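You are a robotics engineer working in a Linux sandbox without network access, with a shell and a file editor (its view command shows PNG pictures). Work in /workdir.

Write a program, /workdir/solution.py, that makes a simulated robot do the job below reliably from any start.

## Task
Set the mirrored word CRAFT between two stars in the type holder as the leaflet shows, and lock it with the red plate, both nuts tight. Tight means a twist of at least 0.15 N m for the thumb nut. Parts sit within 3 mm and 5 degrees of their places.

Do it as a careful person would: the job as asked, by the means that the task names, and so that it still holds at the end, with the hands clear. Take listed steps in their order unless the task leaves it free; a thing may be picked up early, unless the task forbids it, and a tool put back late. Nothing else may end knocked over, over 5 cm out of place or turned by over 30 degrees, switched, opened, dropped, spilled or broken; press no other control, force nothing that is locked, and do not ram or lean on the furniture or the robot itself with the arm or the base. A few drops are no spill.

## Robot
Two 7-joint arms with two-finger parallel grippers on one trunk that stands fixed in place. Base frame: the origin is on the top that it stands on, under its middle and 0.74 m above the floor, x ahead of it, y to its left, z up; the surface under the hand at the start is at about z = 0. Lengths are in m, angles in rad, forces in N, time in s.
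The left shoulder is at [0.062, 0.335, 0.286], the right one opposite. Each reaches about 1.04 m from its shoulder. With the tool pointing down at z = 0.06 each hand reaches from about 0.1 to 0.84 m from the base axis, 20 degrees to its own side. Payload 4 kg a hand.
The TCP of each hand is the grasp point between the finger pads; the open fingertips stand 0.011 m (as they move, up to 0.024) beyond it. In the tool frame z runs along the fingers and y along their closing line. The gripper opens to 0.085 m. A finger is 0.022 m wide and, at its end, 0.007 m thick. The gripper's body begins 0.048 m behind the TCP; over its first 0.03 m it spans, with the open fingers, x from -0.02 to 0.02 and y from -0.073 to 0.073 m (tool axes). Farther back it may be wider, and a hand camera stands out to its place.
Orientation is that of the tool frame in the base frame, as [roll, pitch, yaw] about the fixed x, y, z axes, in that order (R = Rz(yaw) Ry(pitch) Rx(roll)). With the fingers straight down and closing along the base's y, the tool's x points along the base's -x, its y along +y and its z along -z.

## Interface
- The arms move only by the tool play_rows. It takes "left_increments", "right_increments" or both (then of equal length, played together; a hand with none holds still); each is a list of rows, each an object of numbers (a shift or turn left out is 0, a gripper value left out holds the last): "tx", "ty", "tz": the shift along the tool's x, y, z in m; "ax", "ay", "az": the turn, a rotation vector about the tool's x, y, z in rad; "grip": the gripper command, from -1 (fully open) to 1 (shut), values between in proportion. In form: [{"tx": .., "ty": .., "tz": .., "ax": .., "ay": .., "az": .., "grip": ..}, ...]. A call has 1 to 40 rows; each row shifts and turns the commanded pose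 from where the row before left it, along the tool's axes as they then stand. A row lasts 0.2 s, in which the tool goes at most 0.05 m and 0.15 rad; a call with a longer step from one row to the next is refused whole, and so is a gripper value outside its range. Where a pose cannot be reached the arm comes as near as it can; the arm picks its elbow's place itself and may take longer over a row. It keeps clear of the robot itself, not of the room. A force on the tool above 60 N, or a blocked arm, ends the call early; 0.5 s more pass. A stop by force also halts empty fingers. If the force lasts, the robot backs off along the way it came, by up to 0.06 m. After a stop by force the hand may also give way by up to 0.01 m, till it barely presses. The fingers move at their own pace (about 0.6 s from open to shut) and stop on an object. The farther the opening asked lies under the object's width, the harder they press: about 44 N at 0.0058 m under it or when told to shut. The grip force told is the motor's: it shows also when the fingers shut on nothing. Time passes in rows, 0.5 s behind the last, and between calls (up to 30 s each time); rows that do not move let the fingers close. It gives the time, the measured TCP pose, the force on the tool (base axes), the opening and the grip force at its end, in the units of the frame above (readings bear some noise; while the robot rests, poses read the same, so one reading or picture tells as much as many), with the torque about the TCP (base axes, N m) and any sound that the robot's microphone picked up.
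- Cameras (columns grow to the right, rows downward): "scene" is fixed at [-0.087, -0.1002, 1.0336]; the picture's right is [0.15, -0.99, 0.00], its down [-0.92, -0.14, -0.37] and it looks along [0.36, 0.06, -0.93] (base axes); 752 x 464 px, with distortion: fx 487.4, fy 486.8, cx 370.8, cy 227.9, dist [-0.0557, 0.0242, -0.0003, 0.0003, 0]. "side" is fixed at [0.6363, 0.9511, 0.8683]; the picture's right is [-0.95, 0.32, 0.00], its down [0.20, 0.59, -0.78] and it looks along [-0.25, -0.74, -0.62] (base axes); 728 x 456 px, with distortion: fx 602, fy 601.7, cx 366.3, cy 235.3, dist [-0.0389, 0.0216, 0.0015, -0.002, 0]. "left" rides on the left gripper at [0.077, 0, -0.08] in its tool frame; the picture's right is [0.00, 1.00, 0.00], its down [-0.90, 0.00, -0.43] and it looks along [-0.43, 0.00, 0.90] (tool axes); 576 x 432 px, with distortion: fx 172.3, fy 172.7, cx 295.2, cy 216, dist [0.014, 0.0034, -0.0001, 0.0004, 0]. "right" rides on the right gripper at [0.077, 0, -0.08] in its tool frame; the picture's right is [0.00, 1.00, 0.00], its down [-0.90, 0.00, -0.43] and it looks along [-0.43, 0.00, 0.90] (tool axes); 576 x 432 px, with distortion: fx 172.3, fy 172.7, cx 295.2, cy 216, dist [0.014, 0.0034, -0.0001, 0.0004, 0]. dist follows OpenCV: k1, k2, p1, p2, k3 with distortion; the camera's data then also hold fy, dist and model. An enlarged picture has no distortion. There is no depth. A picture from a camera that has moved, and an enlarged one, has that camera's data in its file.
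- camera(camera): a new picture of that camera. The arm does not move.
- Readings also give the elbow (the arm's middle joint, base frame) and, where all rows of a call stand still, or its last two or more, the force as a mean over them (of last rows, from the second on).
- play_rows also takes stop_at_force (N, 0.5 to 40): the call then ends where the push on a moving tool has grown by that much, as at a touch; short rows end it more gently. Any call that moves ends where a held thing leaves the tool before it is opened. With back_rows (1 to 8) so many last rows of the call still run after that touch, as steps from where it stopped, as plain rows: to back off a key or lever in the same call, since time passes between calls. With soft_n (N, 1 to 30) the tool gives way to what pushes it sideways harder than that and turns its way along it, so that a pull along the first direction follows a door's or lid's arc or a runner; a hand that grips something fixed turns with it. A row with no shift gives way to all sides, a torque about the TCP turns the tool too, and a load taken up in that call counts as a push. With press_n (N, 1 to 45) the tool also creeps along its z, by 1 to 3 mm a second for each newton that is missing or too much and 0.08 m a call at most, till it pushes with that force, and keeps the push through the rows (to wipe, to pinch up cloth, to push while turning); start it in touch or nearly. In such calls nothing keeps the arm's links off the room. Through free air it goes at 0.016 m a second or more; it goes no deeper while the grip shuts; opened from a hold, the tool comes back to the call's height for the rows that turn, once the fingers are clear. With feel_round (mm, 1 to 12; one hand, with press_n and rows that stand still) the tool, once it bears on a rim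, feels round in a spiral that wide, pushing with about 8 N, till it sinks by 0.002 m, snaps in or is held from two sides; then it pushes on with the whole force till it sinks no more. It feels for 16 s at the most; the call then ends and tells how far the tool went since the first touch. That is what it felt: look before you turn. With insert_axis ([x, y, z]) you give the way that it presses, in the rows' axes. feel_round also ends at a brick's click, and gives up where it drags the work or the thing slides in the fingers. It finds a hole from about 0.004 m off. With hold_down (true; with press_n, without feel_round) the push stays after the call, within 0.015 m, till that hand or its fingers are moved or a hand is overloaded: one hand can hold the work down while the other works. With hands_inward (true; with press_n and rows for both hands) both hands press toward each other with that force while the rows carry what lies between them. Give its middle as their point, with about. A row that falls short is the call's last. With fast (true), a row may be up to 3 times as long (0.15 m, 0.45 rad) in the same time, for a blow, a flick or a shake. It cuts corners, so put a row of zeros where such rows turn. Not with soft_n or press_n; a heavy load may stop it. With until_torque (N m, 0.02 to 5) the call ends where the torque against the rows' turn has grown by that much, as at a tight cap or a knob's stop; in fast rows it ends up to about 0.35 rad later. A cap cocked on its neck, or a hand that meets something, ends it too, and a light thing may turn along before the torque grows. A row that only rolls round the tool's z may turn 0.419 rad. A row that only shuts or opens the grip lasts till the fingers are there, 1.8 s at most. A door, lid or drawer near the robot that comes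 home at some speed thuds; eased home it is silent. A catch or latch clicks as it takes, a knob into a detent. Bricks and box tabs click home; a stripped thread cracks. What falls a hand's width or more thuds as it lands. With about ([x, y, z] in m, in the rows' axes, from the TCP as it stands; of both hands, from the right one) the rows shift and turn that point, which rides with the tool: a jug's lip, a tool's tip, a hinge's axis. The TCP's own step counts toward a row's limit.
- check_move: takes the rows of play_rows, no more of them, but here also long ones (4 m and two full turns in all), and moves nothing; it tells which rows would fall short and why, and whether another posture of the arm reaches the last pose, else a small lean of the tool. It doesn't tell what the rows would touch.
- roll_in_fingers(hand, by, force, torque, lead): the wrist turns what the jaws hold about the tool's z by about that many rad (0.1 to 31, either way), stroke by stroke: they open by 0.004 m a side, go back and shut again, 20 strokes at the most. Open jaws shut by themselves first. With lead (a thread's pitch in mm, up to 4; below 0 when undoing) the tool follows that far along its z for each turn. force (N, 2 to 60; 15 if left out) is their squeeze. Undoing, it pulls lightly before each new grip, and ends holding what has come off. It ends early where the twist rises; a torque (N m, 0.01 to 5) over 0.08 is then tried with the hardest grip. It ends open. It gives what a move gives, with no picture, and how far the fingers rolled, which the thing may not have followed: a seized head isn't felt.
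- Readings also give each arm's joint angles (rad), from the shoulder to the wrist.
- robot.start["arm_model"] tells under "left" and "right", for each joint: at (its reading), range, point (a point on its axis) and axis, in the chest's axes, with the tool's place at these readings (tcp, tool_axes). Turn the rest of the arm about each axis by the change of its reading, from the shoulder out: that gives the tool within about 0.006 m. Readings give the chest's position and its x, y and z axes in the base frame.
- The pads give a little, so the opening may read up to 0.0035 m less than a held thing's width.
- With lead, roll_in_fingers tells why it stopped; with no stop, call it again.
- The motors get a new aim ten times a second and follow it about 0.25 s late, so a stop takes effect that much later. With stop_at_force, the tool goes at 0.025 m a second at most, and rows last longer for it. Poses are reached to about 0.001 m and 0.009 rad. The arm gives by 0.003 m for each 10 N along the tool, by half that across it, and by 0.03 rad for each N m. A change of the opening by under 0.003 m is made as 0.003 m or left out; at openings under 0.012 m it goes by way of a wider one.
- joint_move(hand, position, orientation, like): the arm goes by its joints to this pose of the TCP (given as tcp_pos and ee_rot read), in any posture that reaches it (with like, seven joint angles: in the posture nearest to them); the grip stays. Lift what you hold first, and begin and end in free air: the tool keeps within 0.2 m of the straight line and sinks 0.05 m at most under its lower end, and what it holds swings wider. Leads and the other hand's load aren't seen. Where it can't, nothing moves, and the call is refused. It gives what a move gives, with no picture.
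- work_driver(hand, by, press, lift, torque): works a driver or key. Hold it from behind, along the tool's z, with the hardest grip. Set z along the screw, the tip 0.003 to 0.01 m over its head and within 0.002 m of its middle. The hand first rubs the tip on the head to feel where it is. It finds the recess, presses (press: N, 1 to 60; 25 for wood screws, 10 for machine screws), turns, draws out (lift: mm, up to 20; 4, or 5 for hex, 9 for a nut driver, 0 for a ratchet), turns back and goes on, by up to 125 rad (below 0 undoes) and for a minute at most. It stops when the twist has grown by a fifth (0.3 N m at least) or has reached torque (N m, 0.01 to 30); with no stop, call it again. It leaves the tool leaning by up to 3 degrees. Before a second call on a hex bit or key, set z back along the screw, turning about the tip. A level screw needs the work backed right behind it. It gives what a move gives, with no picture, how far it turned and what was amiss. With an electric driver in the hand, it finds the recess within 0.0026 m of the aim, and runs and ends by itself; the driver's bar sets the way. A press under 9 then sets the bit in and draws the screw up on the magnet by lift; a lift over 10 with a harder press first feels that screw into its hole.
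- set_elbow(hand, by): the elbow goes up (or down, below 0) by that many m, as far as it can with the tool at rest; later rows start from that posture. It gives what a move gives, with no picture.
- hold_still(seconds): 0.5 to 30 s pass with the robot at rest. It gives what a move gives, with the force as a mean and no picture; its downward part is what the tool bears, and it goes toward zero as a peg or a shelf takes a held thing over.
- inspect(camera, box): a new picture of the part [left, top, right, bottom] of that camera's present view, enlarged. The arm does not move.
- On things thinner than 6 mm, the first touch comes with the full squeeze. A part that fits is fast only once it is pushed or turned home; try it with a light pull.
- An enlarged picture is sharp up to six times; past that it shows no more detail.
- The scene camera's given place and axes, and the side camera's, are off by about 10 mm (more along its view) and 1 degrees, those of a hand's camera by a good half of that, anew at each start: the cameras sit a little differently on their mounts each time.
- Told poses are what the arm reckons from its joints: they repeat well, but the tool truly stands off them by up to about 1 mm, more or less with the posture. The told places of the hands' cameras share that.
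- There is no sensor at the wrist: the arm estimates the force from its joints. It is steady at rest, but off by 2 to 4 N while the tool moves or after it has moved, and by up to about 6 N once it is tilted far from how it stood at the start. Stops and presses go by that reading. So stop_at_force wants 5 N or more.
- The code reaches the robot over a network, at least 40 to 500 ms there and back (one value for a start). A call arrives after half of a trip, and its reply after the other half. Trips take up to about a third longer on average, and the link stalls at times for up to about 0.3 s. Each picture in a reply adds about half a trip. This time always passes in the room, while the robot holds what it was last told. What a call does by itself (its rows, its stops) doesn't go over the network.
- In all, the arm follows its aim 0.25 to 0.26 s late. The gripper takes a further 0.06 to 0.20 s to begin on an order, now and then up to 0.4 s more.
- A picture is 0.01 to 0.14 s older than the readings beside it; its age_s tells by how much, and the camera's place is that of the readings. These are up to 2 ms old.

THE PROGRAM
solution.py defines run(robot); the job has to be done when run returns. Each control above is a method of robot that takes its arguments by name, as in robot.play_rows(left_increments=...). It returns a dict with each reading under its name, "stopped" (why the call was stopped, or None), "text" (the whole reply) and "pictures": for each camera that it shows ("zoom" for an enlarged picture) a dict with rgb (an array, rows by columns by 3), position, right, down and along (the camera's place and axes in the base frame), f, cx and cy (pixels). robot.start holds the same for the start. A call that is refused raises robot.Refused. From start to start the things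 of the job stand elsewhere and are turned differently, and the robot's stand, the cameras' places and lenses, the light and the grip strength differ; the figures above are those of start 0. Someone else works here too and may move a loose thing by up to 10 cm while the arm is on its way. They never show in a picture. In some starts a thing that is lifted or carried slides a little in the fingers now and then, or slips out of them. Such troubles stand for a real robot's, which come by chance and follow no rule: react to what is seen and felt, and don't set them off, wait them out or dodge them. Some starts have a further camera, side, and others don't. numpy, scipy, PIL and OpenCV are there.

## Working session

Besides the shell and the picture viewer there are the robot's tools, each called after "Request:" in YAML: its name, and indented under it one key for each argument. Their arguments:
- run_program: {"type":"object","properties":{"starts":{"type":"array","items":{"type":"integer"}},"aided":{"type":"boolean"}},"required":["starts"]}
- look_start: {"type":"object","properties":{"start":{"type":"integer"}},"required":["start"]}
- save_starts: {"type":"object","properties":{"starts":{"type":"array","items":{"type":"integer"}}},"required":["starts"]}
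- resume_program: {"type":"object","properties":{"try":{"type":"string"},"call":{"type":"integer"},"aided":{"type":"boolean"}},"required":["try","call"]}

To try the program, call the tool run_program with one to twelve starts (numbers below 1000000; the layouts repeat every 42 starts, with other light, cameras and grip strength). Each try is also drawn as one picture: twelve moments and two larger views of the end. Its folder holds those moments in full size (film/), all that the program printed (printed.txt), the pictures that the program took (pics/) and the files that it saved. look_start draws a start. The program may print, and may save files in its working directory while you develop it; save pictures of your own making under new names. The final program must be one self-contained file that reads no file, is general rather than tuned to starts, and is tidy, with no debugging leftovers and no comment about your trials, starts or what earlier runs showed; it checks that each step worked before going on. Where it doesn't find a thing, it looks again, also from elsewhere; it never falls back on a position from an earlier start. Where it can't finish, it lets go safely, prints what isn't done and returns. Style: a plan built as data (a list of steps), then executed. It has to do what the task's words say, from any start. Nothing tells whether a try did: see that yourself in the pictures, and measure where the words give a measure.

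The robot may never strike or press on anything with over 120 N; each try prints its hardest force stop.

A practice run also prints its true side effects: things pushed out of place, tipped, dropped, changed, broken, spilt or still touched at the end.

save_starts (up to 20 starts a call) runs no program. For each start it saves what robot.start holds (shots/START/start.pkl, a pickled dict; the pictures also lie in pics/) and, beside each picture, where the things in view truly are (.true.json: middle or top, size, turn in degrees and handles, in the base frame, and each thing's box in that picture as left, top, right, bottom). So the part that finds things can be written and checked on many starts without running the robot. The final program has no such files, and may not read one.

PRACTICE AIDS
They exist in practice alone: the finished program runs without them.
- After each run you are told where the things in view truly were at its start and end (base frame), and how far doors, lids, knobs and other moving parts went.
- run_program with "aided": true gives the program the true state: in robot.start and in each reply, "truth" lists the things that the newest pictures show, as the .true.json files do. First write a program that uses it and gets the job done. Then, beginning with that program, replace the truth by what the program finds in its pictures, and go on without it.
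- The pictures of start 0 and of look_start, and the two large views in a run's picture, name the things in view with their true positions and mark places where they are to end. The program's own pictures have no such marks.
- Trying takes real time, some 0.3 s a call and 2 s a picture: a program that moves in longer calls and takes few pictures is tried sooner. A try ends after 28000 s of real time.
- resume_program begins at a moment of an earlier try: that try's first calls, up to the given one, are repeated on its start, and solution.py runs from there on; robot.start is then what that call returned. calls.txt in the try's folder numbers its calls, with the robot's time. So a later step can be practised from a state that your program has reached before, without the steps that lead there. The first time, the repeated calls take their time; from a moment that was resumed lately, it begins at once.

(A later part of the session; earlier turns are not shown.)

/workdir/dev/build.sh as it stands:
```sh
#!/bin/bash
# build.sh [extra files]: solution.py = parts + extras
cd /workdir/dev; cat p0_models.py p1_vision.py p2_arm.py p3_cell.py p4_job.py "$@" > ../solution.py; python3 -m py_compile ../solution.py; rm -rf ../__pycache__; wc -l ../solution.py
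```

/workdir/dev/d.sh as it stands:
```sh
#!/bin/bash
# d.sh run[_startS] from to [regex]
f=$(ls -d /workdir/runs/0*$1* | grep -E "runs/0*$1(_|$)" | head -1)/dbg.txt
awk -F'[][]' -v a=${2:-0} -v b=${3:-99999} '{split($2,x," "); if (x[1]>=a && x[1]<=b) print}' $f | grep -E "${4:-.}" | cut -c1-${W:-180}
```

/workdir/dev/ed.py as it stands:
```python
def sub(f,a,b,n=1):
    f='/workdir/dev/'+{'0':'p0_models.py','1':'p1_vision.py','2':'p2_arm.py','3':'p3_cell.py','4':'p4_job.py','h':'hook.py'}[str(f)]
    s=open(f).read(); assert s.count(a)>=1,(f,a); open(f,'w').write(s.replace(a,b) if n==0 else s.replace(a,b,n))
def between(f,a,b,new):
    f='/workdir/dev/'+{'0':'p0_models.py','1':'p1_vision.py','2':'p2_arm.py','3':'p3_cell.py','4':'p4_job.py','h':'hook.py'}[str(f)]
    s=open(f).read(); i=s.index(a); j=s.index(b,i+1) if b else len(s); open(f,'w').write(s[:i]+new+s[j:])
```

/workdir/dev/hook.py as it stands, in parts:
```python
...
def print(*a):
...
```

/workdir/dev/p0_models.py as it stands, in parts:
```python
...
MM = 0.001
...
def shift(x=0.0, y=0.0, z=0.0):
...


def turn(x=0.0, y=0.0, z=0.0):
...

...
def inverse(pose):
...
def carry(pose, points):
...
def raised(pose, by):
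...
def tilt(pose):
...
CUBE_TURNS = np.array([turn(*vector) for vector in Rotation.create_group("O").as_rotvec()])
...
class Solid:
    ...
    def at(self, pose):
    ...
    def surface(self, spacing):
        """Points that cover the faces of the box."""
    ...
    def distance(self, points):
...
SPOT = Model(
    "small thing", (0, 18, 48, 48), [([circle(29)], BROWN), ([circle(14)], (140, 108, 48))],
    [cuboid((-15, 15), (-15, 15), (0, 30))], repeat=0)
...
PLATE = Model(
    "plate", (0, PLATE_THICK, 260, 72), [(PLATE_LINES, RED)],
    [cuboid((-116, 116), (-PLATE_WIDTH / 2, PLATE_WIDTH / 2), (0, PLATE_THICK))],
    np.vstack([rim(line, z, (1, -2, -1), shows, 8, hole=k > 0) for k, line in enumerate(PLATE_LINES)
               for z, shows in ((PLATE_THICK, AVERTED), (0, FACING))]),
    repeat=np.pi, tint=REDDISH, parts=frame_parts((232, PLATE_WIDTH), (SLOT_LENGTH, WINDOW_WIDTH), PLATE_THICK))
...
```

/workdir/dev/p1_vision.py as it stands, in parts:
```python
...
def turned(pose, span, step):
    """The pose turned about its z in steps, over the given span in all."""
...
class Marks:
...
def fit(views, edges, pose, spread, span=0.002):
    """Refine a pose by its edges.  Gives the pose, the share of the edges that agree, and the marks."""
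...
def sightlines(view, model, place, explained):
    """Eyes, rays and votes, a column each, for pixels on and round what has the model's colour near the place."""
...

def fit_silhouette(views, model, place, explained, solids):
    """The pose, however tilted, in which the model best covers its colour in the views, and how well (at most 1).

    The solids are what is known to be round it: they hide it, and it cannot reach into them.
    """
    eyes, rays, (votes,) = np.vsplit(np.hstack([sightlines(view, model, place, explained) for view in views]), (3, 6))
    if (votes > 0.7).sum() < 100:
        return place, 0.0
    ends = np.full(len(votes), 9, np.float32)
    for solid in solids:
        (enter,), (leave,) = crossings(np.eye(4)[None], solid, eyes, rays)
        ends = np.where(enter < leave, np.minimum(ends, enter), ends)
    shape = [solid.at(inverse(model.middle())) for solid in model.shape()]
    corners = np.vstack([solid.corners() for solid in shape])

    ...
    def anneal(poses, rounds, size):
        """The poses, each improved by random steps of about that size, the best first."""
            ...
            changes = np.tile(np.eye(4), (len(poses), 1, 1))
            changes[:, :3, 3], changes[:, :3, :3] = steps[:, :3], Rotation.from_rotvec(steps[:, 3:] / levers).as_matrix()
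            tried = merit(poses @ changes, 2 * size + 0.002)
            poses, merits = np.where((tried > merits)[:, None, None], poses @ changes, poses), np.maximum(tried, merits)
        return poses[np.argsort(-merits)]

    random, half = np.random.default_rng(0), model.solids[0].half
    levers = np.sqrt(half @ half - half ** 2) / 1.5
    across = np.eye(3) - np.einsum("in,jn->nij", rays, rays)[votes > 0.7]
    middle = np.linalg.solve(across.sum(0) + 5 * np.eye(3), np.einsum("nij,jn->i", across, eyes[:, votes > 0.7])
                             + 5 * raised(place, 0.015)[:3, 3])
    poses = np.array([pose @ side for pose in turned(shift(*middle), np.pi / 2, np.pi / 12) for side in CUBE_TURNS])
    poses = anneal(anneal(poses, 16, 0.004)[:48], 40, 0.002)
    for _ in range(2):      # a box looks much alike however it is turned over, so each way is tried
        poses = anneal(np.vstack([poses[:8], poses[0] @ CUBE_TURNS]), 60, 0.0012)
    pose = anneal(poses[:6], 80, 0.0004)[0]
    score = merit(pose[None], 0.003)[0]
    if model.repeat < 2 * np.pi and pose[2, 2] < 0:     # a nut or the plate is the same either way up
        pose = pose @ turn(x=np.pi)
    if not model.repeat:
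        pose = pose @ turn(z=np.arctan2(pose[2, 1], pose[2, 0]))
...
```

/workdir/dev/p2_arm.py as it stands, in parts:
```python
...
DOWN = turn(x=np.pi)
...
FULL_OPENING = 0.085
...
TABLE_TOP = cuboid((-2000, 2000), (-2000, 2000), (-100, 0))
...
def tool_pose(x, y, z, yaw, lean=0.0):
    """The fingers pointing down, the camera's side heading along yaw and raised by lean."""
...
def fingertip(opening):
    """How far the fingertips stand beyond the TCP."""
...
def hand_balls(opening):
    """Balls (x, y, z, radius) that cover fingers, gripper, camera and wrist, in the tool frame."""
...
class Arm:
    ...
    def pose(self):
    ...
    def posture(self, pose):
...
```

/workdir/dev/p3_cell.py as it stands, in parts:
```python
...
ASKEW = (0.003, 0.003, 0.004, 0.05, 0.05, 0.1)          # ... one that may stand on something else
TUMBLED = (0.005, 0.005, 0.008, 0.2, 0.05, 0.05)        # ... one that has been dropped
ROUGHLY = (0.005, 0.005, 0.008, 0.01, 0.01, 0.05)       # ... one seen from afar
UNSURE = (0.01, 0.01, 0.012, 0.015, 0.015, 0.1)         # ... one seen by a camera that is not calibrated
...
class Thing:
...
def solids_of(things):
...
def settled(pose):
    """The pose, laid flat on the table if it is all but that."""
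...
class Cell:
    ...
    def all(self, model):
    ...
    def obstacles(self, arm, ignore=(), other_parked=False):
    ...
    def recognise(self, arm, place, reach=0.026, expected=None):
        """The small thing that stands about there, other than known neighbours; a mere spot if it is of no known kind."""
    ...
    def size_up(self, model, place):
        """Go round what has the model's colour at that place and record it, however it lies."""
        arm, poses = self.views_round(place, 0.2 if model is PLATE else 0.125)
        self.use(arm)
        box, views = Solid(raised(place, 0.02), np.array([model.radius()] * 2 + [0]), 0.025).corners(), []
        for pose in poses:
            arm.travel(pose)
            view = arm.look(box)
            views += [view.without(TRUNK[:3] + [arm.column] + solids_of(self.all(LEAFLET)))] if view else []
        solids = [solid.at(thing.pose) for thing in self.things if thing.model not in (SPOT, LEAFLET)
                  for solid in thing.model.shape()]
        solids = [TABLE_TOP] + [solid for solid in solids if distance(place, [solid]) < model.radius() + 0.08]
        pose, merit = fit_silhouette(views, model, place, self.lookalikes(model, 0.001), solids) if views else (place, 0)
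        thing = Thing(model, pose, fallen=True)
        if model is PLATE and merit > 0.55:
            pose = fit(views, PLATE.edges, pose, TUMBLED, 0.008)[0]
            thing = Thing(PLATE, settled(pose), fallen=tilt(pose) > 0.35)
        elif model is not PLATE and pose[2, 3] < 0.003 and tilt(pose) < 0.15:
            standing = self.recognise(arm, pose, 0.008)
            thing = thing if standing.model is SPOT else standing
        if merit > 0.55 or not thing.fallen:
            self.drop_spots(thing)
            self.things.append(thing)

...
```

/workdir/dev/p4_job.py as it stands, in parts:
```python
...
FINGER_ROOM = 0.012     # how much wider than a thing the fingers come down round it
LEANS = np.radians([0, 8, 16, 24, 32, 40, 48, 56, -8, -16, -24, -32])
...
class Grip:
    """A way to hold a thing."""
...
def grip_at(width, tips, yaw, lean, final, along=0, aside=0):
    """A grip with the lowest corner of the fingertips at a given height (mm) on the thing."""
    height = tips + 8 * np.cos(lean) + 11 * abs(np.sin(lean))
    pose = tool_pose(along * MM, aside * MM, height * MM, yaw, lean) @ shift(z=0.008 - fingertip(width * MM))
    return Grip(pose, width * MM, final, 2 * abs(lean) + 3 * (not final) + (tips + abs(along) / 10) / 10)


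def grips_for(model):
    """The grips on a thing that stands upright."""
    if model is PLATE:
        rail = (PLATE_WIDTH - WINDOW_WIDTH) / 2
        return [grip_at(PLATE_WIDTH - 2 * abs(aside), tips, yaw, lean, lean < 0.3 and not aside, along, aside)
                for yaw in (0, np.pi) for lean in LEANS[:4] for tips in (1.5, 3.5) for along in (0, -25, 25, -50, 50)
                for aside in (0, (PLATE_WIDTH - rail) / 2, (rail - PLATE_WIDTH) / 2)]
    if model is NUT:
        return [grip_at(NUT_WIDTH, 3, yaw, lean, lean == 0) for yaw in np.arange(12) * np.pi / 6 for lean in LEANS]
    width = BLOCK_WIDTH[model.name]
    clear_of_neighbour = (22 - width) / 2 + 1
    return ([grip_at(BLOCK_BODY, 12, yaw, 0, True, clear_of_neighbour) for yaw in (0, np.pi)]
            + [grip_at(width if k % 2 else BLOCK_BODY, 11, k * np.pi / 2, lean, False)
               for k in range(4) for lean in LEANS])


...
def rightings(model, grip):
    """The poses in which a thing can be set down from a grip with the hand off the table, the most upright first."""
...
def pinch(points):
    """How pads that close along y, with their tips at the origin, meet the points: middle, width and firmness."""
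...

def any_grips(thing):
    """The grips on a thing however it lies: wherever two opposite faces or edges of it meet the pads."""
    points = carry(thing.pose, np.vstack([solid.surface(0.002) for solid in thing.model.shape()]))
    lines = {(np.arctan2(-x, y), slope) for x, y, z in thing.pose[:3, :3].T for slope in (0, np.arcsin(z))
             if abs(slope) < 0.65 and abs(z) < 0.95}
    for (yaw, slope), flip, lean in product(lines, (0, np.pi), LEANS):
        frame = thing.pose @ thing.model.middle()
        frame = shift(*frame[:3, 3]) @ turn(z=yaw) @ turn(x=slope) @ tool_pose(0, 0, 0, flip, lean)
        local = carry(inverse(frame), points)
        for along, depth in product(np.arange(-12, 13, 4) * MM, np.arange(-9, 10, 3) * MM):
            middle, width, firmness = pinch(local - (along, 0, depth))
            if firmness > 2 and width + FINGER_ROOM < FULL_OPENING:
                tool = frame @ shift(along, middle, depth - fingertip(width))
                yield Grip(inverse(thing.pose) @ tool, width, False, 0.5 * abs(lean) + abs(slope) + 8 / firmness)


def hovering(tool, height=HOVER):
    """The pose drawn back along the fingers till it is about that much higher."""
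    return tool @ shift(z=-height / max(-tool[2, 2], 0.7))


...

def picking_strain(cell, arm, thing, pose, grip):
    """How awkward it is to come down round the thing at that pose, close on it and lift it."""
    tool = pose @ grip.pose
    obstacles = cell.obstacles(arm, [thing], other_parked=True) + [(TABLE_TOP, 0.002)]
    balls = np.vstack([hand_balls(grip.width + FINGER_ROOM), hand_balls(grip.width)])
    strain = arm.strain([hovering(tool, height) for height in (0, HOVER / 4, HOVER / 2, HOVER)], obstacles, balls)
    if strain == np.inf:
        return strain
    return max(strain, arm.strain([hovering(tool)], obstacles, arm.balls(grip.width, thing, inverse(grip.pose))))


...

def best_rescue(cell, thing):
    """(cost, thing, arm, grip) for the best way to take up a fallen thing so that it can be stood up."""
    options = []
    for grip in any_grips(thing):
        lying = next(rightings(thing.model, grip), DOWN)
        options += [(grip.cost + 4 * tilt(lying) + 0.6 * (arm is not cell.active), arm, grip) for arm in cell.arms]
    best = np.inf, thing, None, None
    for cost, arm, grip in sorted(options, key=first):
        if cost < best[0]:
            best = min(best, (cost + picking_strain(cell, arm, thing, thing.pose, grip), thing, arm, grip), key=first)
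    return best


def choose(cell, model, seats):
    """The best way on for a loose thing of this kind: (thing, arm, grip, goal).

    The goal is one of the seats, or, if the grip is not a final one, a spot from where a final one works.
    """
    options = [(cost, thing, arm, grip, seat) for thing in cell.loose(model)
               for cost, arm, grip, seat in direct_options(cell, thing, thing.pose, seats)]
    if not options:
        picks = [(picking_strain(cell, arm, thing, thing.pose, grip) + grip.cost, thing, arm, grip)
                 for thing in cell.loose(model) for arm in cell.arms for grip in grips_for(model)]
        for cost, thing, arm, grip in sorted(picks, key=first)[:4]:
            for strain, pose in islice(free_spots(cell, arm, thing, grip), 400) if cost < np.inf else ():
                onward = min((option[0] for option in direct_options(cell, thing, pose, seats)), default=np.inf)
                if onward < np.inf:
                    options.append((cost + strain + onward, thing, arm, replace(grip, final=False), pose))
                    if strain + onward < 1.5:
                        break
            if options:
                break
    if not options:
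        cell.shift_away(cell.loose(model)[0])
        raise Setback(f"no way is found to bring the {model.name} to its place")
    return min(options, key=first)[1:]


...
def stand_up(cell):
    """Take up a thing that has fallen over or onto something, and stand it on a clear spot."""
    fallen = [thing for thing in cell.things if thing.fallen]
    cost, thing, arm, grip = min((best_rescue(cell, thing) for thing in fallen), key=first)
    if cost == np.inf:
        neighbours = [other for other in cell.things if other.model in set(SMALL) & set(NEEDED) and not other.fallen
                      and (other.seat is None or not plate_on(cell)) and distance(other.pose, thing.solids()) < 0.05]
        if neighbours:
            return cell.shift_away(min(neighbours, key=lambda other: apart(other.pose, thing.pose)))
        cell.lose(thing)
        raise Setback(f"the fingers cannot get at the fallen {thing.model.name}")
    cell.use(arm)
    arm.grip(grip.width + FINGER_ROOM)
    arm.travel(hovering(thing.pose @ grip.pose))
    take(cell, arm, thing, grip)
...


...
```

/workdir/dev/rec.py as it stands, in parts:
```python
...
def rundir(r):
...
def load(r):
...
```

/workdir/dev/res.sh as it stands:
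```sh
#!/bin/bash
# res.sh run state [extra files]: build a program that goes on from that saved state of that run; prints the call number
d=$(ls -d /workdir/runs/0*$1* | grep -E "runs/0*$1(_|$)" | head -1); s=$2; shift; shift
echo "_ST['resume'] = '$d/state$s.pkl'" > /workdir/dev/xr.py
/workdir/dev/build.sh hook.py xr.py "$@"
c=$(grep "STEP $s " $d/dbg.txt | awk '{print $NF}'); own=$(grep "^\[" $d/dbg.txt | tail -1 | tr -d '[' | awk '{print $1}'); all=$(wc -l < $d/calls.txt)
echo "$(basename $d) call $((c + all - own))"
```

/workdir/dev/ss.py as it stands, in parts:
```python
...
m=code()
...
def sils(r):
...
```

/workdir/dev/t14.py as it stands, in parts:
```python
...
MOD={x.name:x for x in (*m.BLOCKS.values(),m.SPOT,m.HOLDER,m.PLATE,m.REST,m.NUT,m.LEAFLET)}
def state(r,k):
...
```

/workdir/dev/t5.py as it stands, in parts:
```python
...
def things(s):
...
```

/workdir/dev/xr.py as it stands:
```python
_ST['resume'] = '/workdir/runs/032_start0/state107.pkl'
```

View /workdir/v/a.png

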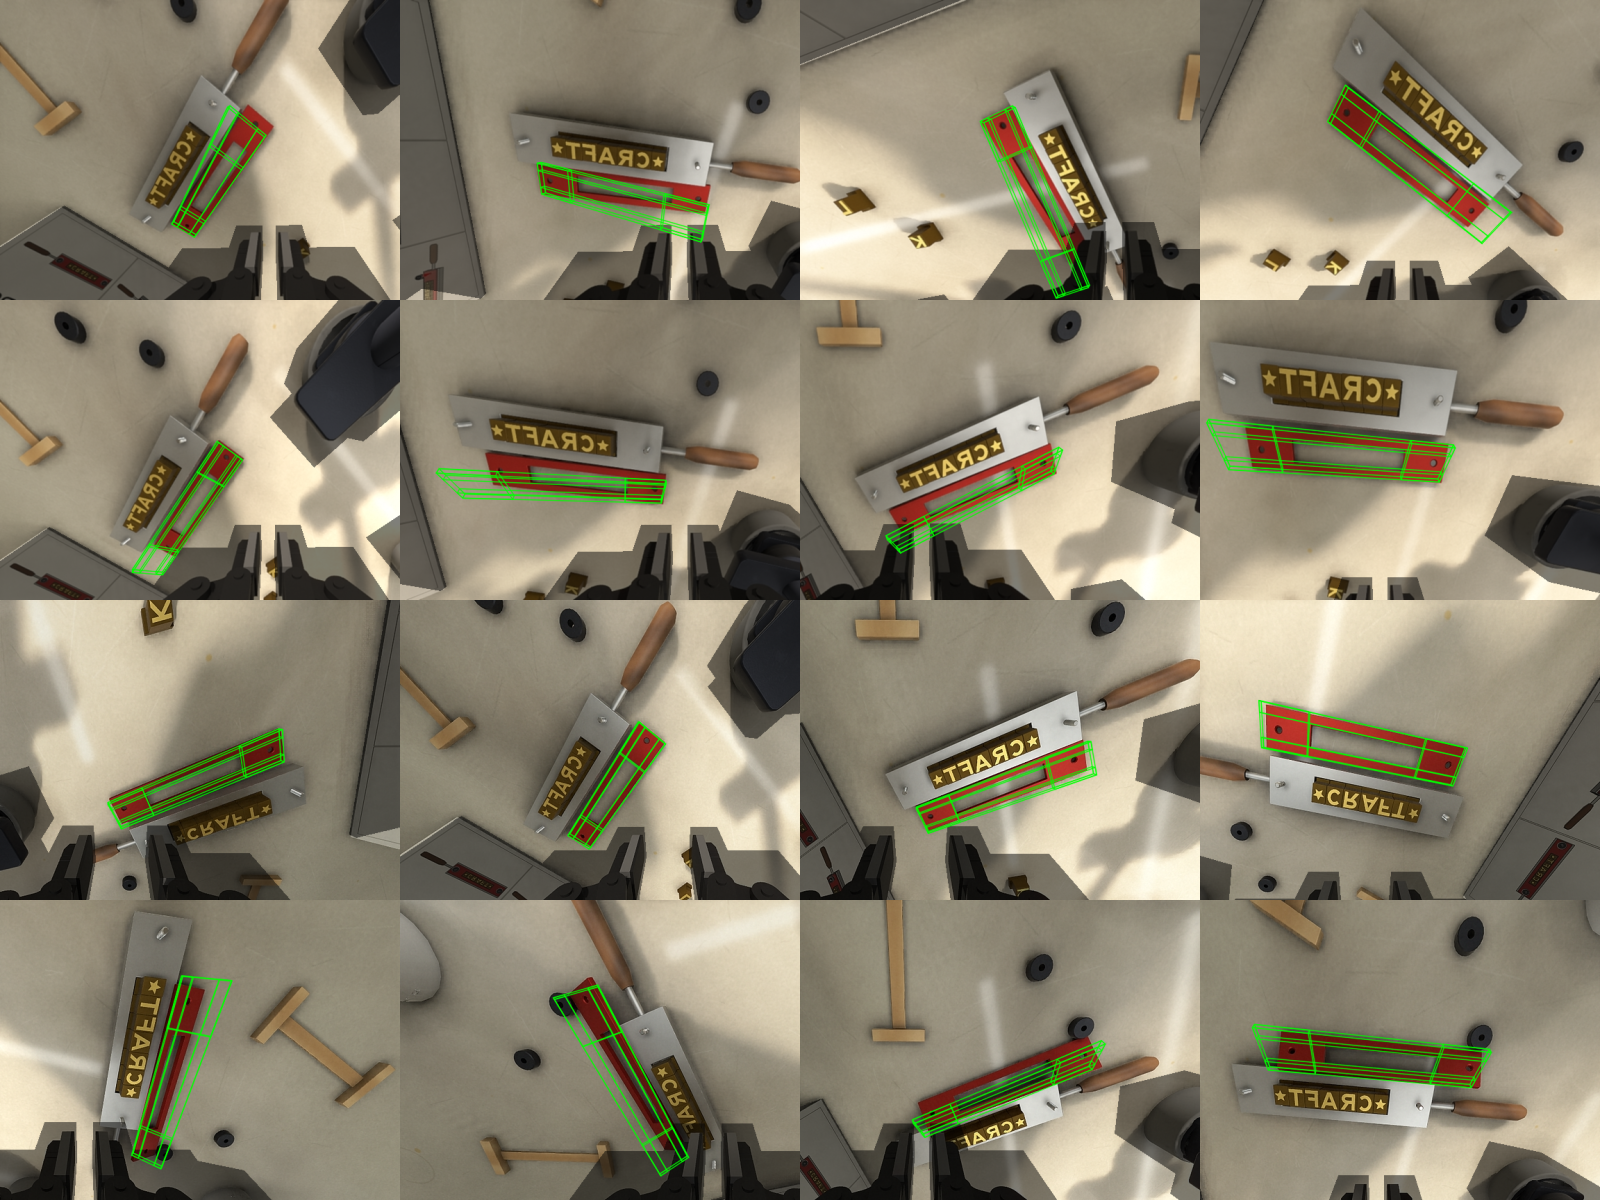

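```bash
cd /workdir/dev; W=170 ./d.sh 34 60 69;  W=170 ./d.sh 34 173 178; W=170 ./d.sh 34 215 219; cat > e13.py <<'EOF'
from ed import *
sub(1,'''    eyes, rays, (votes,) = np.vsplit(np.hstack([sightlines(view, model, place, explained) for view in views]), (3, 6))
''','''    bundles = [sightlines(view, model, place, explained) for view in views]
    eyes, rays, (votes,) = np.vsplit(np.hstack(bundles), (3, 6))
''')
between(1,'    across = np.eye(3) - np.einsum("in,jn->nij"','    poses = anneal(anneal(','''    middle = meeting_point([bundle[:6, bundle[6] > 0.7].mean(1) for bundle in bundles if bundle[6].max(initial=0) > 0.7],
                           raised(place, 0.015)[:3, 3])
    poses = np.array([pose @ side for pose in turned(shift(*middle), np.pi / 2, np.pi / 12) for side in CUBE_TURNS])
''')
sub(1,'def fit_silhouette(','''def meeting_point(lines, guess):
    """The point nearest to lines, each given by a point and a direction; the guess settles what they leave open."""
    across = [np.eye(3) - np.outer(line[3:], line[3:]) / (line[3:] @ line[3:]) for line in lines]
    return np.linalg.solve(sum(across) + 0.1 * np.eye(3), sum(a @ line[:3] for a, line in zip(across, lines)) + 0.1 * guess)


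def fit_silhouette(''')
EOF
python3 e13.py; cat > t19.py <<'EOF'
from ss import *
for r in sys.argv[1:]:
  for k,s in enumerate(sils(r)):
    if s['model'].name!='plate': continue
    V=s['views'](); t=time.time(); p,q=m.fit_silhouette(V,s['model'],s['place'],s['ex'],s['so']); t=time.time()-t
    T=[t for t in s['truth'] if t['name']=='keeper plate'][0]; o='%s %d tilt %d sil %.2f %s %.0f'%(r,k,T['tilt'],q,m.carry(p,(0,0,.003))*1e3-np.array(T['centre'])*1e3,np.degrees(m.tilt(p)))
    p,sup,_=m.fit(V,m.PLATE.edges,p,m.TUMBLED,0.008)
    print(o,'| fit %.2f'%sup,m.carry(p,(0,0,.003))*1e3-np.array(T['centre'])*1e3,'%.0f'%np.degrees(m.tilt(p)),'%.1fs'%t,flush=True)
EOF
python3 t19.py 34 32_start0 32_start1
```

```text
[ 60  19 1178.9] search plate 0.89 (280.0 -26.7 0.0|-172.0) 
[ 62  21 1178.9] fit sup 0.92 n [(22, 22), (45, 45)] (280.4 -26.6 -0.3|-172.1) d[-0.42 -0.00 -0.29|13.9 4.0 -1.4] 
[ 62  21 1178.9] TAKE plate left w 10 q [ 0.4  -1.    0.03 -2.    0.   -0.  ] cost 3.4 strain 0.2 residual 0
[ 63  21 1181.4] straight False (278.1 -9.9 51.7|-172.1) err [0.76 0.80 -0.60|0.4 2.0 1.3] F [-1.9, -2.4, 0.4] 
[ 64  21 1182.3] straight False (278.1 -9.9 51.7|-172.1) err [0.33 1.05 -0.50|-1.6 2.0 1.3] F [-1.9, -2.1, 0.5] 
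[ 65  21 1183.2] straight False (278.1 -9.9 51.7|-172.1) err [0.34 0.95 -0.60|-1.6 2.0 1.3] F [-1.9, -2.1, 0.6] 
[ 66  21 1184.1] straight False (278.1 -9.9 51.7|-172.1) err [-0.78 0.99 0.40|-1.6 2.0 1.3] F [-2.5, -1.6, 0.4] 
[ 67  21 1185.0] straight False (278.1 -9.9 51.7|-172.1) err [0.49 -0.14 0.20|-1.6 2.0 1.3] F [-2.1, -1.4, -0.1] 
[ 68  21 1186.9] straight False (278.1 -9.9 27.7|-172.1) err [-0.03 -0.01 -0.00|-1.6 2.0 1.3] F [-1.6, -0.9, 0.5] 
[ 69  21 1188.8] grip 0.0 -> 0.0 
[ 69  21 1188.8] >> Setback in 'lay the plate on': the left arm did not close its fingers on the plate
[ 69  21 1188.8] STEP 100 at call 69
[173  53 1359.1] fit sup 0.77 n [(45, 45), (22, 22)] (279.9 -22.7 -0.8|-171.7) d[0.71 -0.10 -0.76|5.2 -4.8 1.0] 
[173  53 1359.1] TAKE plate left w 10 q [ 0.4  -1.    0.03  1.14  0.   -0.  ] cost 3.4 strain 0.3 residual 0
[174  53 1362.1] straight False (277.5 -6.1 51.7|8.3) err [-1.14 0.39 1.50|1.6 2.0 -3.5] F [-0.6, 0.1, -0.1] 
[175  53 1363.0] straight False (277.5 -6.1 51.7|8.3) err [-0.97 0.61 0.10|1.6 2.0 -1.5] F [-0.4, 0.7, -0.5] 
[176  53 1364.0] straight False (277.5 -6.1 51.7|8.3) err [-0.22 -0.39 0.50|1.6 2.0 5.5] F [-0.3, -1.9, 0.1] 
[177  53 1365.9] straight False (277.5 -6.1 27.7|8.3) err [-0.68 -0.66 1.00|1.6 2.0 5.5] F [0.7, -2.1, -1.0] 
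[178  53 1367.2] grip 0.0 -> 0.0 
[178  53 1367.2] >> Setback in 'lay the plate on': the left arm did not close its fingers on the plate
[178  53 1367.2] STEP 101 at call 178
[215  65 1415.7] fit sup 0.77 n [(22, 22), (45, 45)] (281.8 -27.6 0.2|7.5) d[-0.57 -0.19 0.23|-1.5 -0.6 2.7] 
[215  65 1415.7] TAKE plate right w 10 q [ 0.39  0.97  0.03 -0.84  0.   -0.  ] cost 3.4 strain 0.4 residual 0
[216  65 1418.7] straight False (279.6 -10.9 51.7|7.5) err [0.27 -0.38 -0.70|1.6 0.0 3.1] F [-0.1, -1.1, 1.0] 
[217  65 1420.8] straight False (279.6 -10.9 27.7|7.5) err [0.30 0.12 0.60|0.4 -2.0 3.1] F [-0.1, 0.0, 1.7] 
[218  65 1421.9] grip 0.0 -> 9.9 
[219  65 1423.0] straight False (279.7 -10.9 41.5|7.4) err [-0.13 -0.15 -0.22|1.0 0.4 1.5] F [0.7, 0.5, -1.3] 
34 0 tilt 0 sil 0.95 [-0.11  0.42 -0.56] 1 | fit 0.87 [-0.48  0.28 -0.64] 1 2.9s
34 1 tilt 0 sil 0.95 [-0.26  0.28 -0.67] 0 | fit 0.86 [-0.09  0.48 -0.31] 0 2.8s
34 2 tilt 0 sil 0.96 [-0.83  0.26 -0.72] 0 | fit 0.86 [-0.77  0.27 -0.62] 0 2.8s
34 3 tilt 0 sil 0.95 [-0.58  0.49 -0.87] 0 | fit 0.92 [-0.2   0.58 -0.52] 0 3.0s
34 4 tilt 0 sil 0.96 [-0.18  0.18 -0.42] 1 | fit 0.95 [-0.35  0.26 -0.4 ] 0 2.8s
34 5 tilt 0 sil 0.95 [-0.45  0.29 -0.47] 1 | fit 0.81 [-0.73  0.45 -0.53] 0 3.0s
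34 6 tilt 29 sil 0.95 [0.54 0.23 0.23] 30 | fit 0.80 [0.16 0.2  0.24] 30 2.5s
34 7 tilt 29 sil 0.96 [ 0.4   0.27 -0.09] 31 | fit 0.83 [ 0.2   0.17 -0.02] 30 2.4s
34 8 tilt 29 sil 0.95 [0.22 0.33 0.24] 31 | fit 0.82 [0.32 0.21 0.38] 30 2.5s
34 9 tilt 29 sil 0.96 [0.46 0.09 0.26] 31 | fit 0.83 [0.27 0.13 0.62] 30 2.5s
34 10 tilt 29 sil 0.93 [ 0.3   0.36 -0.06] 31 | fit 0.82 [-0.34  0.49 -0.33] 31 3.3s
34 11 tilt 29 sil 0.95 [ 0.32  0.5  -0.37] 30 | fit 0.85 [-0.24  0.61 -0.33] 31 3.4s
34 12 tilt 29 sil 0.93 [ 0.22  0.29 -0.24] 31 | fit 0.81 [-0.22  0.11 -0.2 ] 31 3.2s
32_start0 8 tilt 0 sil 0.96 [-0.34  0.41 -0.8 ] 0 | fit 0.85 [-0.47  0.44 -0.85] 1 3.0s
32_start1 7 tilt 0 sil 0.92 [-0.01 -0.45  1.2 ] 1 | fit 0.95 [ 0.1  -0.07 -0.65] 1 3.2s
```

```bash
cd /workdir/dev; grep -h -A3 "grip 12.0" ../runs/029_*/dbg.txt | grep -E "straight True" | cut -c1-120 | head -20; python3 - <<'EOF'
import sys; sys.path.insert(0,'/workdir/dev')
from rec import *
st,log=pickle.load(open(rundir(34)+'/log.pkl','rb'))
L=[l for l in log if isinstance(l[2],dict)]
for k in (67,68,176,177,216,217,233,234):
    n,kw,r=L[k]; print(k+1,n,{a:b for a,b in r.items() if a.endswith(('tcp_pos','wrist_force','grip_width','finger_force'))},r['time'])
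EOF
```

```text
[400 109 553.6] straight True (486.4 -135.0 57.7|39.8) err [-0.39 -0.04 -4.93|-0.9 -0.8 1.3] F [0.0, 0.4, 2.5] 
[499 117 736.2] straight True (460.5 67.2 57.4|55.0) err [0.09 -0.62 -5.39|0.4 -0.3 2.4] F [1.0, 0.4, 0.6] 
[438 112 773.2] straight True (306.1 173.3 57.6|83.4) err [-0.09 0.13 -5.00|1.3 -0.9 2.3] F [0.2, -0.6, 2.2] 
[538 120 990.0] straight True (271.7 -27.8 57.6|-36.8) err [0.29 -0.18 -4.17|0.8 -0.4 1.0] F [-2.4, -2.1, 1.1] 
[430 115 560.9] straight True (613.5 -50.2 57.7|-14.6) err [0.33 0.61 -5.25|0.4 0.0 1.8] F [-0.6, 0.4, 2.3] 
[531 123 754.4] straight True (410.0 -42.3 57.5|60.5) err [-0.15 0.28 -4.75|0.9 -0.5 -2.2] F [-0.8, 0.2, 0.3] 
[402 110 532.2] straight True (554.1 -28.6 57.5|49.1) err [0.12 0.22 -4.70|1.3 0.2 -0.2] F [-0.1, -0.5, 0.2] 
[503 118 712.9] straight True (350.0 -32.4 57.6|64.2) err [0.89 0.04 -4.38|0.2 -1.0 1.9] F [-0.2, 0.4, -0.3] 
[414 110 572.6] straight True (348.9 -32.6 57.4|-33.7) err [-0.22 0.32 -4.75|0.4 -0.8 0.3] F [0.3, 0.6, 1.3] 
[523 119 774.4] straight True (326.4 -235.5 57.6|-48.9) err [0.20 0.29 -4.55|0.9 0.0 1.6] F [0.8, -0.2, 0.8] 
[391 107 624.2] straight True (625.3 -10.5 57.4|48.0) err [0.43 -0.16 -4.09|0.4 -1.0 -0.5] F [0.6, -0.6, 1.0] 
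[488 115 853.4] straight True (421.4 -11.6 57.4|62.8) err [-0.26 -0.12 -4.41|1.3 -1.4 1.5] F [2.4, -0.2, 0.3] 
[458 128 664.5] straight True (153.3 57.5 57.6|93.3) err [-0.07 0.34 -4.58|1.8 0.3 1.1] F [-1.1, -1.6, 1.2] 
[583 141 886.7] straight True (351.7 7.3 57.5|-26.6) err [-0.19 -0.20 -4.84|-1.4 -4.2 1.3] F [0.0, -0.6, 0.7] 
[508 131 733.3] straight True (292.3 195.0 57.7|81.3) err [-0.22 0.12 -4.63|-0.9 -2.0 -0.7] F [0.1, 0.8, 1.0] 
[625 140 944.2] straight True (305.0 -8.2 57.7|-38.6) err [0.22 -0.37 -4.54|-0.5 1.5 1.0] F [-0.7, -0.7, 3.4] 
[416 112 741.3] straight True (574.1 -13.3 57.5|-10.4) err [0.14 -0.26 -4.83|1.1 0.0 0.9] F [-1.6, -0.7, 0.8] 
[516 120 998.1] straight True (369.9 -19.8 57.4|64.5) err [-0.28 -0.14 -4.94|0.4 0.5 0.1] F [2.0, -2.4, 0.5] 
68 play_rows {'left_tcp_pos': [0.2781, -0.0099, 0.0277], 'left_wrist_force': [-1.6, -0.9, 0.5], 'left_grip_width': 0.022, 'left_finger_force': 0.0, 'right_tcp_pos': [0.285, -0.612, 0.1992], 'right_wrist_force': [0.3, -0.7, 0.2], 'right_grip_width': 0.034, 'right_finger_force': 0.1} 1186.9
69 play_rows {'left_tcp_pos': [0.2784, -0.0101, 0.0294], 'left_wrist_force': [-1.1, -1.6, 3.9], 'left_grip_width': 0.0, 'left_finger_force': 34.0, 'right_tcp_pos': [0.285, -0.6119, 0.1992], 'right_wrist_force': [0.3, -0.6, 0.2], 'right_grip_width': 0.034, 'right_finger_force': 0.1} 1188.8
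177 play_rows {'left_tcp_pos': [0.2767, -0.0055, 0.0267], 'left_wrist_force': [0.7, -2.1, -1.0], 'left_grip_width': 0.022, 'left_finger_force': 0.0, 'right_tcp_pos': [0.2844, -0.6123, 0.2002], 'right_wrist_force': [0.7, 0.1, -0.2], 'right_grip_width': 0.034, 'right_finger_force': 0.0} 1365.9
178 play_rows {'left_tcp_pos': [0.2778, -0.0059, 0.0294], 'left_wrist_force': [1.2, -0.7, 4.8], 'left_grip_width': 0.0, 'left_finger_force': 33.9, 'right_tcp_pos': [0.2844, -0.6123, 0.2002], 'right_wrist_force': [0.8, 0.1, -0.2], 'right_grip_width': 0.034, 'right_finger_force': 0.0} 1367.2
217 play_rows {'left_tcp_pos': [0.2855, 0.6118, 0.2005], 'left_wrist_force': [0.4, -1.1, -1.0], 'left_grip_width': 0.012, 'left_finger_force': 0.0, 'right_tcp_pos': [0.2799, -0.011, 0.0271], 'right_wrist_force': [-0.1, 0.0, 1.7], 'right_grip_width': 0.022, 'right_finger_force': 0.1} 1420.8
218 play_rows {'left_tcp_pos': [0.2855, 0.6118, 0.2005], 'left_wrist_force': [0.5, -1.0, -0.9], 'left_grip_width': 0.012, 'left_finger_force': 0.0, 'right_tcp_pos': [0.2799, -0.0109, 0.0274], 'right_wrist_force': [-0.4, 0.1, 1.7], 'right_grip_width': 0.0099, 'right_finger_force': 43.1} 1421.9
234 play_rows {'left_tcp_pos': [0.2855, 0.6118, 0.2005], 'left_wrist_force': [0.4, -1.2, -0.9], 'left_grip_width': 0.012, 'left_finger_force': 0.1, 'right_tcp_pos': [0.2946, 0.0302, 0.0246], 'right_wrist_force': [-0.6, -0.2, 1.9], 'right_grip_width': 0.056, 'right_finger_force': 0.0} 1442.4
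235 play_rows {'left_tcp_pos': [0.2855, 0.6118, 0.2005], 'left_wrist_force': [0.4, -1.1, -0.9], 'left_grip_width': 0.012, 'left_finger_force': 0.1, 'right_tcp_pos': [0.2944, 0.0303, 0.0249], 'right_wrist_force': [-0.8, -0.5, 2.5], 'right_grip_width': 0.044, 'right_finger_force': 43.6} 1444.2
```

```bash
cd /workdir/dev; cat > e14.py <<'EOF'
from ed import *
between(3,'        thing = Thing(model, pose, fallen=True)','        if merit > 0.55 or not','''        thing = Thing(model, settled(pose), fallen=model is not PLATE or tilt(pose) > 0.2)
        if model is not PLATE and pose[2, 3] < 0.003 and tilt(pose) < 0.15:
            standing = self.recognise(arm, pose, 0.008)
            thing = thing if standing.model is SPOT else standing
''')
sub(3,"if merit > 0.55 or not thing.fallen:","if merit > 0.55 or (thing.model is not PLATE and not thing.fallen):")
sub(3,"TUMBLED = (0.005, 0.005, 0.008, 0.2, 0.05, 0.05)        # ... one that has been dropped\n","")
sub(4,"(tips + abs(along) / 10) / 10)","tips / 3 + abs(along) / 100)")
sub(4,"for tips in (1.5, 3.5)","for tips in (1.2, 3.2)")
sub(4,"[(TABLE_TOP, 0.002)]","[(TABLE_TOP, 0.001)]")
between(4,'def any_grips(thing):','def hovering(','''def any_grips(thing):
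    """The grips on a thing however it lies: wherever two opposite faces or edges of it meet the pads."""
    shape = [solid.at(thing.pose) for solid in thing.model.shape()]
    bodies = [shape] + [[rail] for rail in shape if rail.half.max() > 0.1]
    lines = {(np.arctan2(-x, y), slope) for x, y, z in thing.pose[:3, :3].T for slope in (0, np.arcsin(z))
             if abs(slope) < 0.65 and abs(z) < 0.95}
    for points in (np.vstack([solid.surface(0.002) for solid in body]) for body in bodies):
        for (yaw, slope), flip, lean in product(lines, (0, np.pi), LEANS):
            frame = shift(*points.mean(0)) @ turn(z=yaw) @ turn(x=slope) @ tool_pose(0, 0, 0, flip, lean)
            local = carry(inverse(frame), points)
            for along, depth in product(np.arange(-12, 13, 4) * MM, np.arange(-9, 10, 2) * MM):
                middle, width, firmness = pinch(local - (along, 0, depth))
                if firmness > 2 and width + FINGER_ROOM < FULL_OPENING:
                    tool = frame @ shift(along, middle, depth - fingertip(width))
                    yield Grip(inverse(thing.pose) @ tool, width, False, 0.5 * abs(lean) + abs(slope) + 12 / firmness)


''')
between(4,'def best_rescue(','def choose(','''def best_rescue(cell, thing, ignore=()):
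    """(cost, thing, arm, grip) for the best way to take up a fallen thing so that it can be stood up."""
    nearby = [solid for solid in solids_of(other for other in cell.things if other not in (thing, *ignore))
              if distance(thing.pose, [solid]) < 0.1]
    options = []
    for grip in any_grips(thing):
        balls = hand_balls(grip.width + FINGER_ROOM)
        centres = carry(thing.pose @ grip.pose, balls[:, :3])
        if all((solid.distance(centres) > balls[:, 3]).all() for solid in (TABLE_TOP, *nearby)):
            cost = grip.cost + 4 * tilt(next(rightings(thing.model, grip), DOWN))
            options += [(cost + 0.6 * (arm is not cell.active), arm, grip) for arm in cell.arms]
    best = np.inf, thing, None, None
    for cost, arm, grip in sorted(options, key=first):
        if cost < best[0]:
            cost += picking_strain(cell, arm, thing, thing.pose, grip, ignore)
            best = min(best, (cost, thing, arm, grip), key=first)
    return best


''')
sub(4,"def picking_strain(cell, arm, thing, pose, grip):","def picking_strain(cell, arm, thing, pose, grip, ignore=()):")
sub(4,"cell.obstacles(arm, [thing], other_parked=True) + [(TABLE_TOP","cell.obstacles(arm, [thing, *ignore], other_parked=True) + [(TABLE_TOP")
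sub(4,"        if neighbours:\n","        if neighbours and best_rescue(cell, thing, neighbours)[0] < np.inf:\n")
EOF
python3 e14.py; cat > t21.py <<'EOF'
from t14 import *
import ss
for r,k,st in ((34,12,106),(34,0,100),(31,4,103),(31,3,101),(31,1,100)):
    S=ss.sils(r); c=state(r,st); c.things=[t for t in c.things if not t.fallen]
    for a in c.arms: a.mishaps=[]
    s=S[k]; p,_=ss.m.fit_silhouette(s['views'](),s['model'],s['place'],s['ex'],s['so'])
    th=m.Thing(MOD[s['model'].name],m.settled(p),fallen=True); c.things.append(th); p=th.pose
    t=time.time(); n=len(list(m.any_grips(th))); t1=time.time()
    cost,_,arm,g=m.best_rescue(c,th)
    print(k,n,'cost %.1f'%cost,'%.1fs %.1fs'%(t1-t,time.time()-t1),arm and (arm.side,arm.posture(p@g.pose),'w %.1f gc %.1f'%(g.width*1e3,g.cost),'res %.0f'%np.degrees(m.tilt(next(m.rightings(th.model,g)))),'tip',m.carry(p@g.pose,(0,0,m.fingertip(g.width)))*1e3))
EOF
python3 t21.py
```

```text
12 7195 cost 4.4 2.3s 5.9s ('left', array([ 0.65, -1.25,  0.04, -1.76,  0.  , -0.54]), 'w 10.3 gc 3.2', 'res 0', 'tip', array([ 239.35, -117.42,   20.58]))
0 3414 cost 2.9 1.0s 1.3s ('left', array([ 0.41, -0.97,  0.03, -2.03,  0.  , -0.  ]), 'w 10.3 gc 2.7', 'res 0', 'tip', array([290.46,  -8.26,   2.  ]))
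4 4990 cost 13.8 0.7s 3.1s ('right', array([ 0.48,  1.04,  0.05,  0.67, -0.42, -0.03]), 'w 30.0 gc 4.8', 'res 108', 'tip', array([330.09, -51.28,  27.1 ]))
3 4915 cost 2.6 0.6s 1.4s ('left', array([ 0.41, -0.95,  0.03, -1.4 , -0.56, -0.  ]), 'w 16.2 gc 1.4', 'res 17', 'tip', array([423.71, 123.56,  12.14]))
1 6082 cost 7.9 0.6s 2.0s ('left', array([ 0.48, -1.01,  0.04,  1.53, -0.56, -0.  ]), 'w 16.5 gc 1.4', 'res 94', 'tip', array([ 164.31, -167.26,   16.48]))
```

```bash
cd /workdir/dev; cat > t12.py <<'EOF'
from ss import *
for r in sys.argv[1:]:
  out=[]
  for k,s in enumerate(sils(r)[:9]):
    V=s['views']()
    p,q=m.fit_silhouette(V,s['model'],s['place'],s['ex'],s['so'])
    c=m.carry(p,s['model'].middle()[:3,3])*1000
    T=sorted(s['truth'] or [],key=lambda t:np.linalg.norm(np.array(t['centre'])*1000-c))
    out.append('%s %.2f %.0f/%s d%.1f'%(s['model'].name,q,np.degrees(m.tilt(p)),T and T[0]['tilt'],np.linalg.norm(np.array(T[0]['centre'])*1e3-c)))
  print(r,' | '.join(out),flush=True)
EOF
python3 t12.py 31 & python3 t12.py 32_start0 32_start1; wait; grep -A2 "DROP plate" ../runs/034_start0/dbg.txt | grep STEP; ./res.sh 34 102 xd.py
```

```text
31 * 0.87 92/90 d0.9 | * 0.88 178/0 d19.2 | * 0.75 98/102 d1.3 | * 0.81 105/102 d0.7 | T 0.88 116/117 d0.8 | T 0.87 116/117 d0.4 | T 0.88 119/117 d0.6 | T 0.87 116/117 d0.8 | T 0.87 120/117 d0.5
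32_start0 * 0.89 43/43 d0.5 | T 0.90 92/90 d0.9 | T 0.94 1/0 d1.1 | F 0.91 91/90 d0.7 | F 0.90 90/90 d0.5 | A 0.90 90/90 d1.7 | R 0.86 91/90 d1.2 | C 0.87 90/90 d1.4 | plate 0.96 0/0 d1.0
32_start1 * 0.89 92/97 d0.8 | * 0.89 91/90 d1.1 | T 0.87 87/90 d0.4 | F 0.88 90/90 d1.2 | A 0.88 90/90 d1.2 | R 0.90 102/102 d1.1 | C 0.90 90/90 d1.3 | plate 0.92 1/0 d1.3
[241  68 1452.0] STEP 102 at call 241
2160 ../solution.py
034_start0 call 936
```

Request:
resume_program:
  try: "034_start0"
  call: 936
  aided: true

```text
start 0: the program ran to its end; ended at 2268 s after 521 calls; force stops 0; side effects: none; picture: runs/035_start0/film.png
truly, at the start (base frame, m): type holder middle [0.239, -0.086, 0.019], turned -173.0 degrees; star type block middle [0.339, 0.111, 0.014], turned 58.0 degrees; letter t type block middle [0.279, 0.048, 0.014], turned -157.0 degrees; letter f type block middle [0.327, 0.289, 0.014], turned 39.0 degrees; letter a type block middle [0.336, 0.032, 0.014], turned 11.0 degrees; letter r type block middle [0.364, 0.36, 0.014], turned 128.0 degrees; letter c type block middle [0.17, 0.001, 0.014], turned -129.0 degrees; star type block middle [0.206, 0.171, 0.014], turned -134.0 degrees; keeper plate middle [0.342, -0.312, 0.015], turned -107.0 degrees; thumb nut middle [0.15, -0.177, 0.006], turned -32.0 degrees; thumb nut middle [0.195, -0.255, 0.006], turned -55.0 degrees; leaflet middle [0.592, 0.034, 0.133], turned -88.0 degrees; plate rest middle [0.342, -0.312, 0.006], turned -107.0 degrees; letter l type block middle [0.34, 0.22, 0.014], turned -87.0 degrees; eraser middle [0.67, -0.55, 0.006], turned -104.0 degrees; letter k type block middle [0.27, 0.16, 0.014], turned -93.0 degrees
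truly, at the end (base frame, m): type holder middle [0.239, -0.086, 0.019], turned -173.0 degrees; star type block middle [0.245, -0.085, 0.026], turned -173.0 degrees; letter t type block middle [0.339, -0.073, 0.026], turned -173.0 degrees; letter f type block middle [0.322, -0.076, 0.026], turned -173.0 degrees; letter a type block middle [0.303, -0.078, 0.026], turned -173.0 degrees; letter r type block middle [0.282, -0.081, 0.026], turned -173.0 degrees; letter c type block middle [0.262, -0.083, 0.026], turned -173.0 degrees; star type block middle [0.356, -0.071, 0.026], turned -173.0 degrees; keeper plate middle [0.3, -0.078, 0.023], turned -172.0 degrees; thumb nut middle [0.199, -0.091, 0.038], turned 142.0 degrees; thumb nut middle [0.401, -0.065, 0.032], turned -22.0 degrees; plate rest middle [0.342, -0.312, 0.006], turned -107.0 degrees; eraser middle [0.67, -0.55, 0.006], turned -104.0 degrees; letter l type block middle [0.34, 0.22, 0.014], turned -87.0 degrees
Done: find the parts
Done: stand up what has fallen
Setback in 'lay the plate on': practice drop of plate
Done: find the parts
Done: stand up what has fallen
Setback in 'lay the plate on': practice drop of plate
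Done: find the parts
Done: stand up what has fallen
Setback in 'lay the plate on': practice drop of plate
Done: find the parts
Done: stand up what has fallen
Done: lay the plate on
Setback in 'put a nut on the stud at the free end': practice drop of nut
Done: find the parts
Done: stand up what has fallen
Setback in 'put a nut on the stud at the free end': practice drop of nut
Done: find the parts
Done: stand up what has fallen
Setback in 'put a nut on the stud at the free end': practice drop of nut
Done: find the parts
Done: stand up what has fallen
Done: find the parts
Setback in 'put a nut on the stud at the free end': practice drop of nut
Done: find the parts
Done: put a nut on the stud at the free end
Done: put a nut on the stud at the handle
Done: take the hands away
real time 737, sim 2268, calls 521, pictures 116
```

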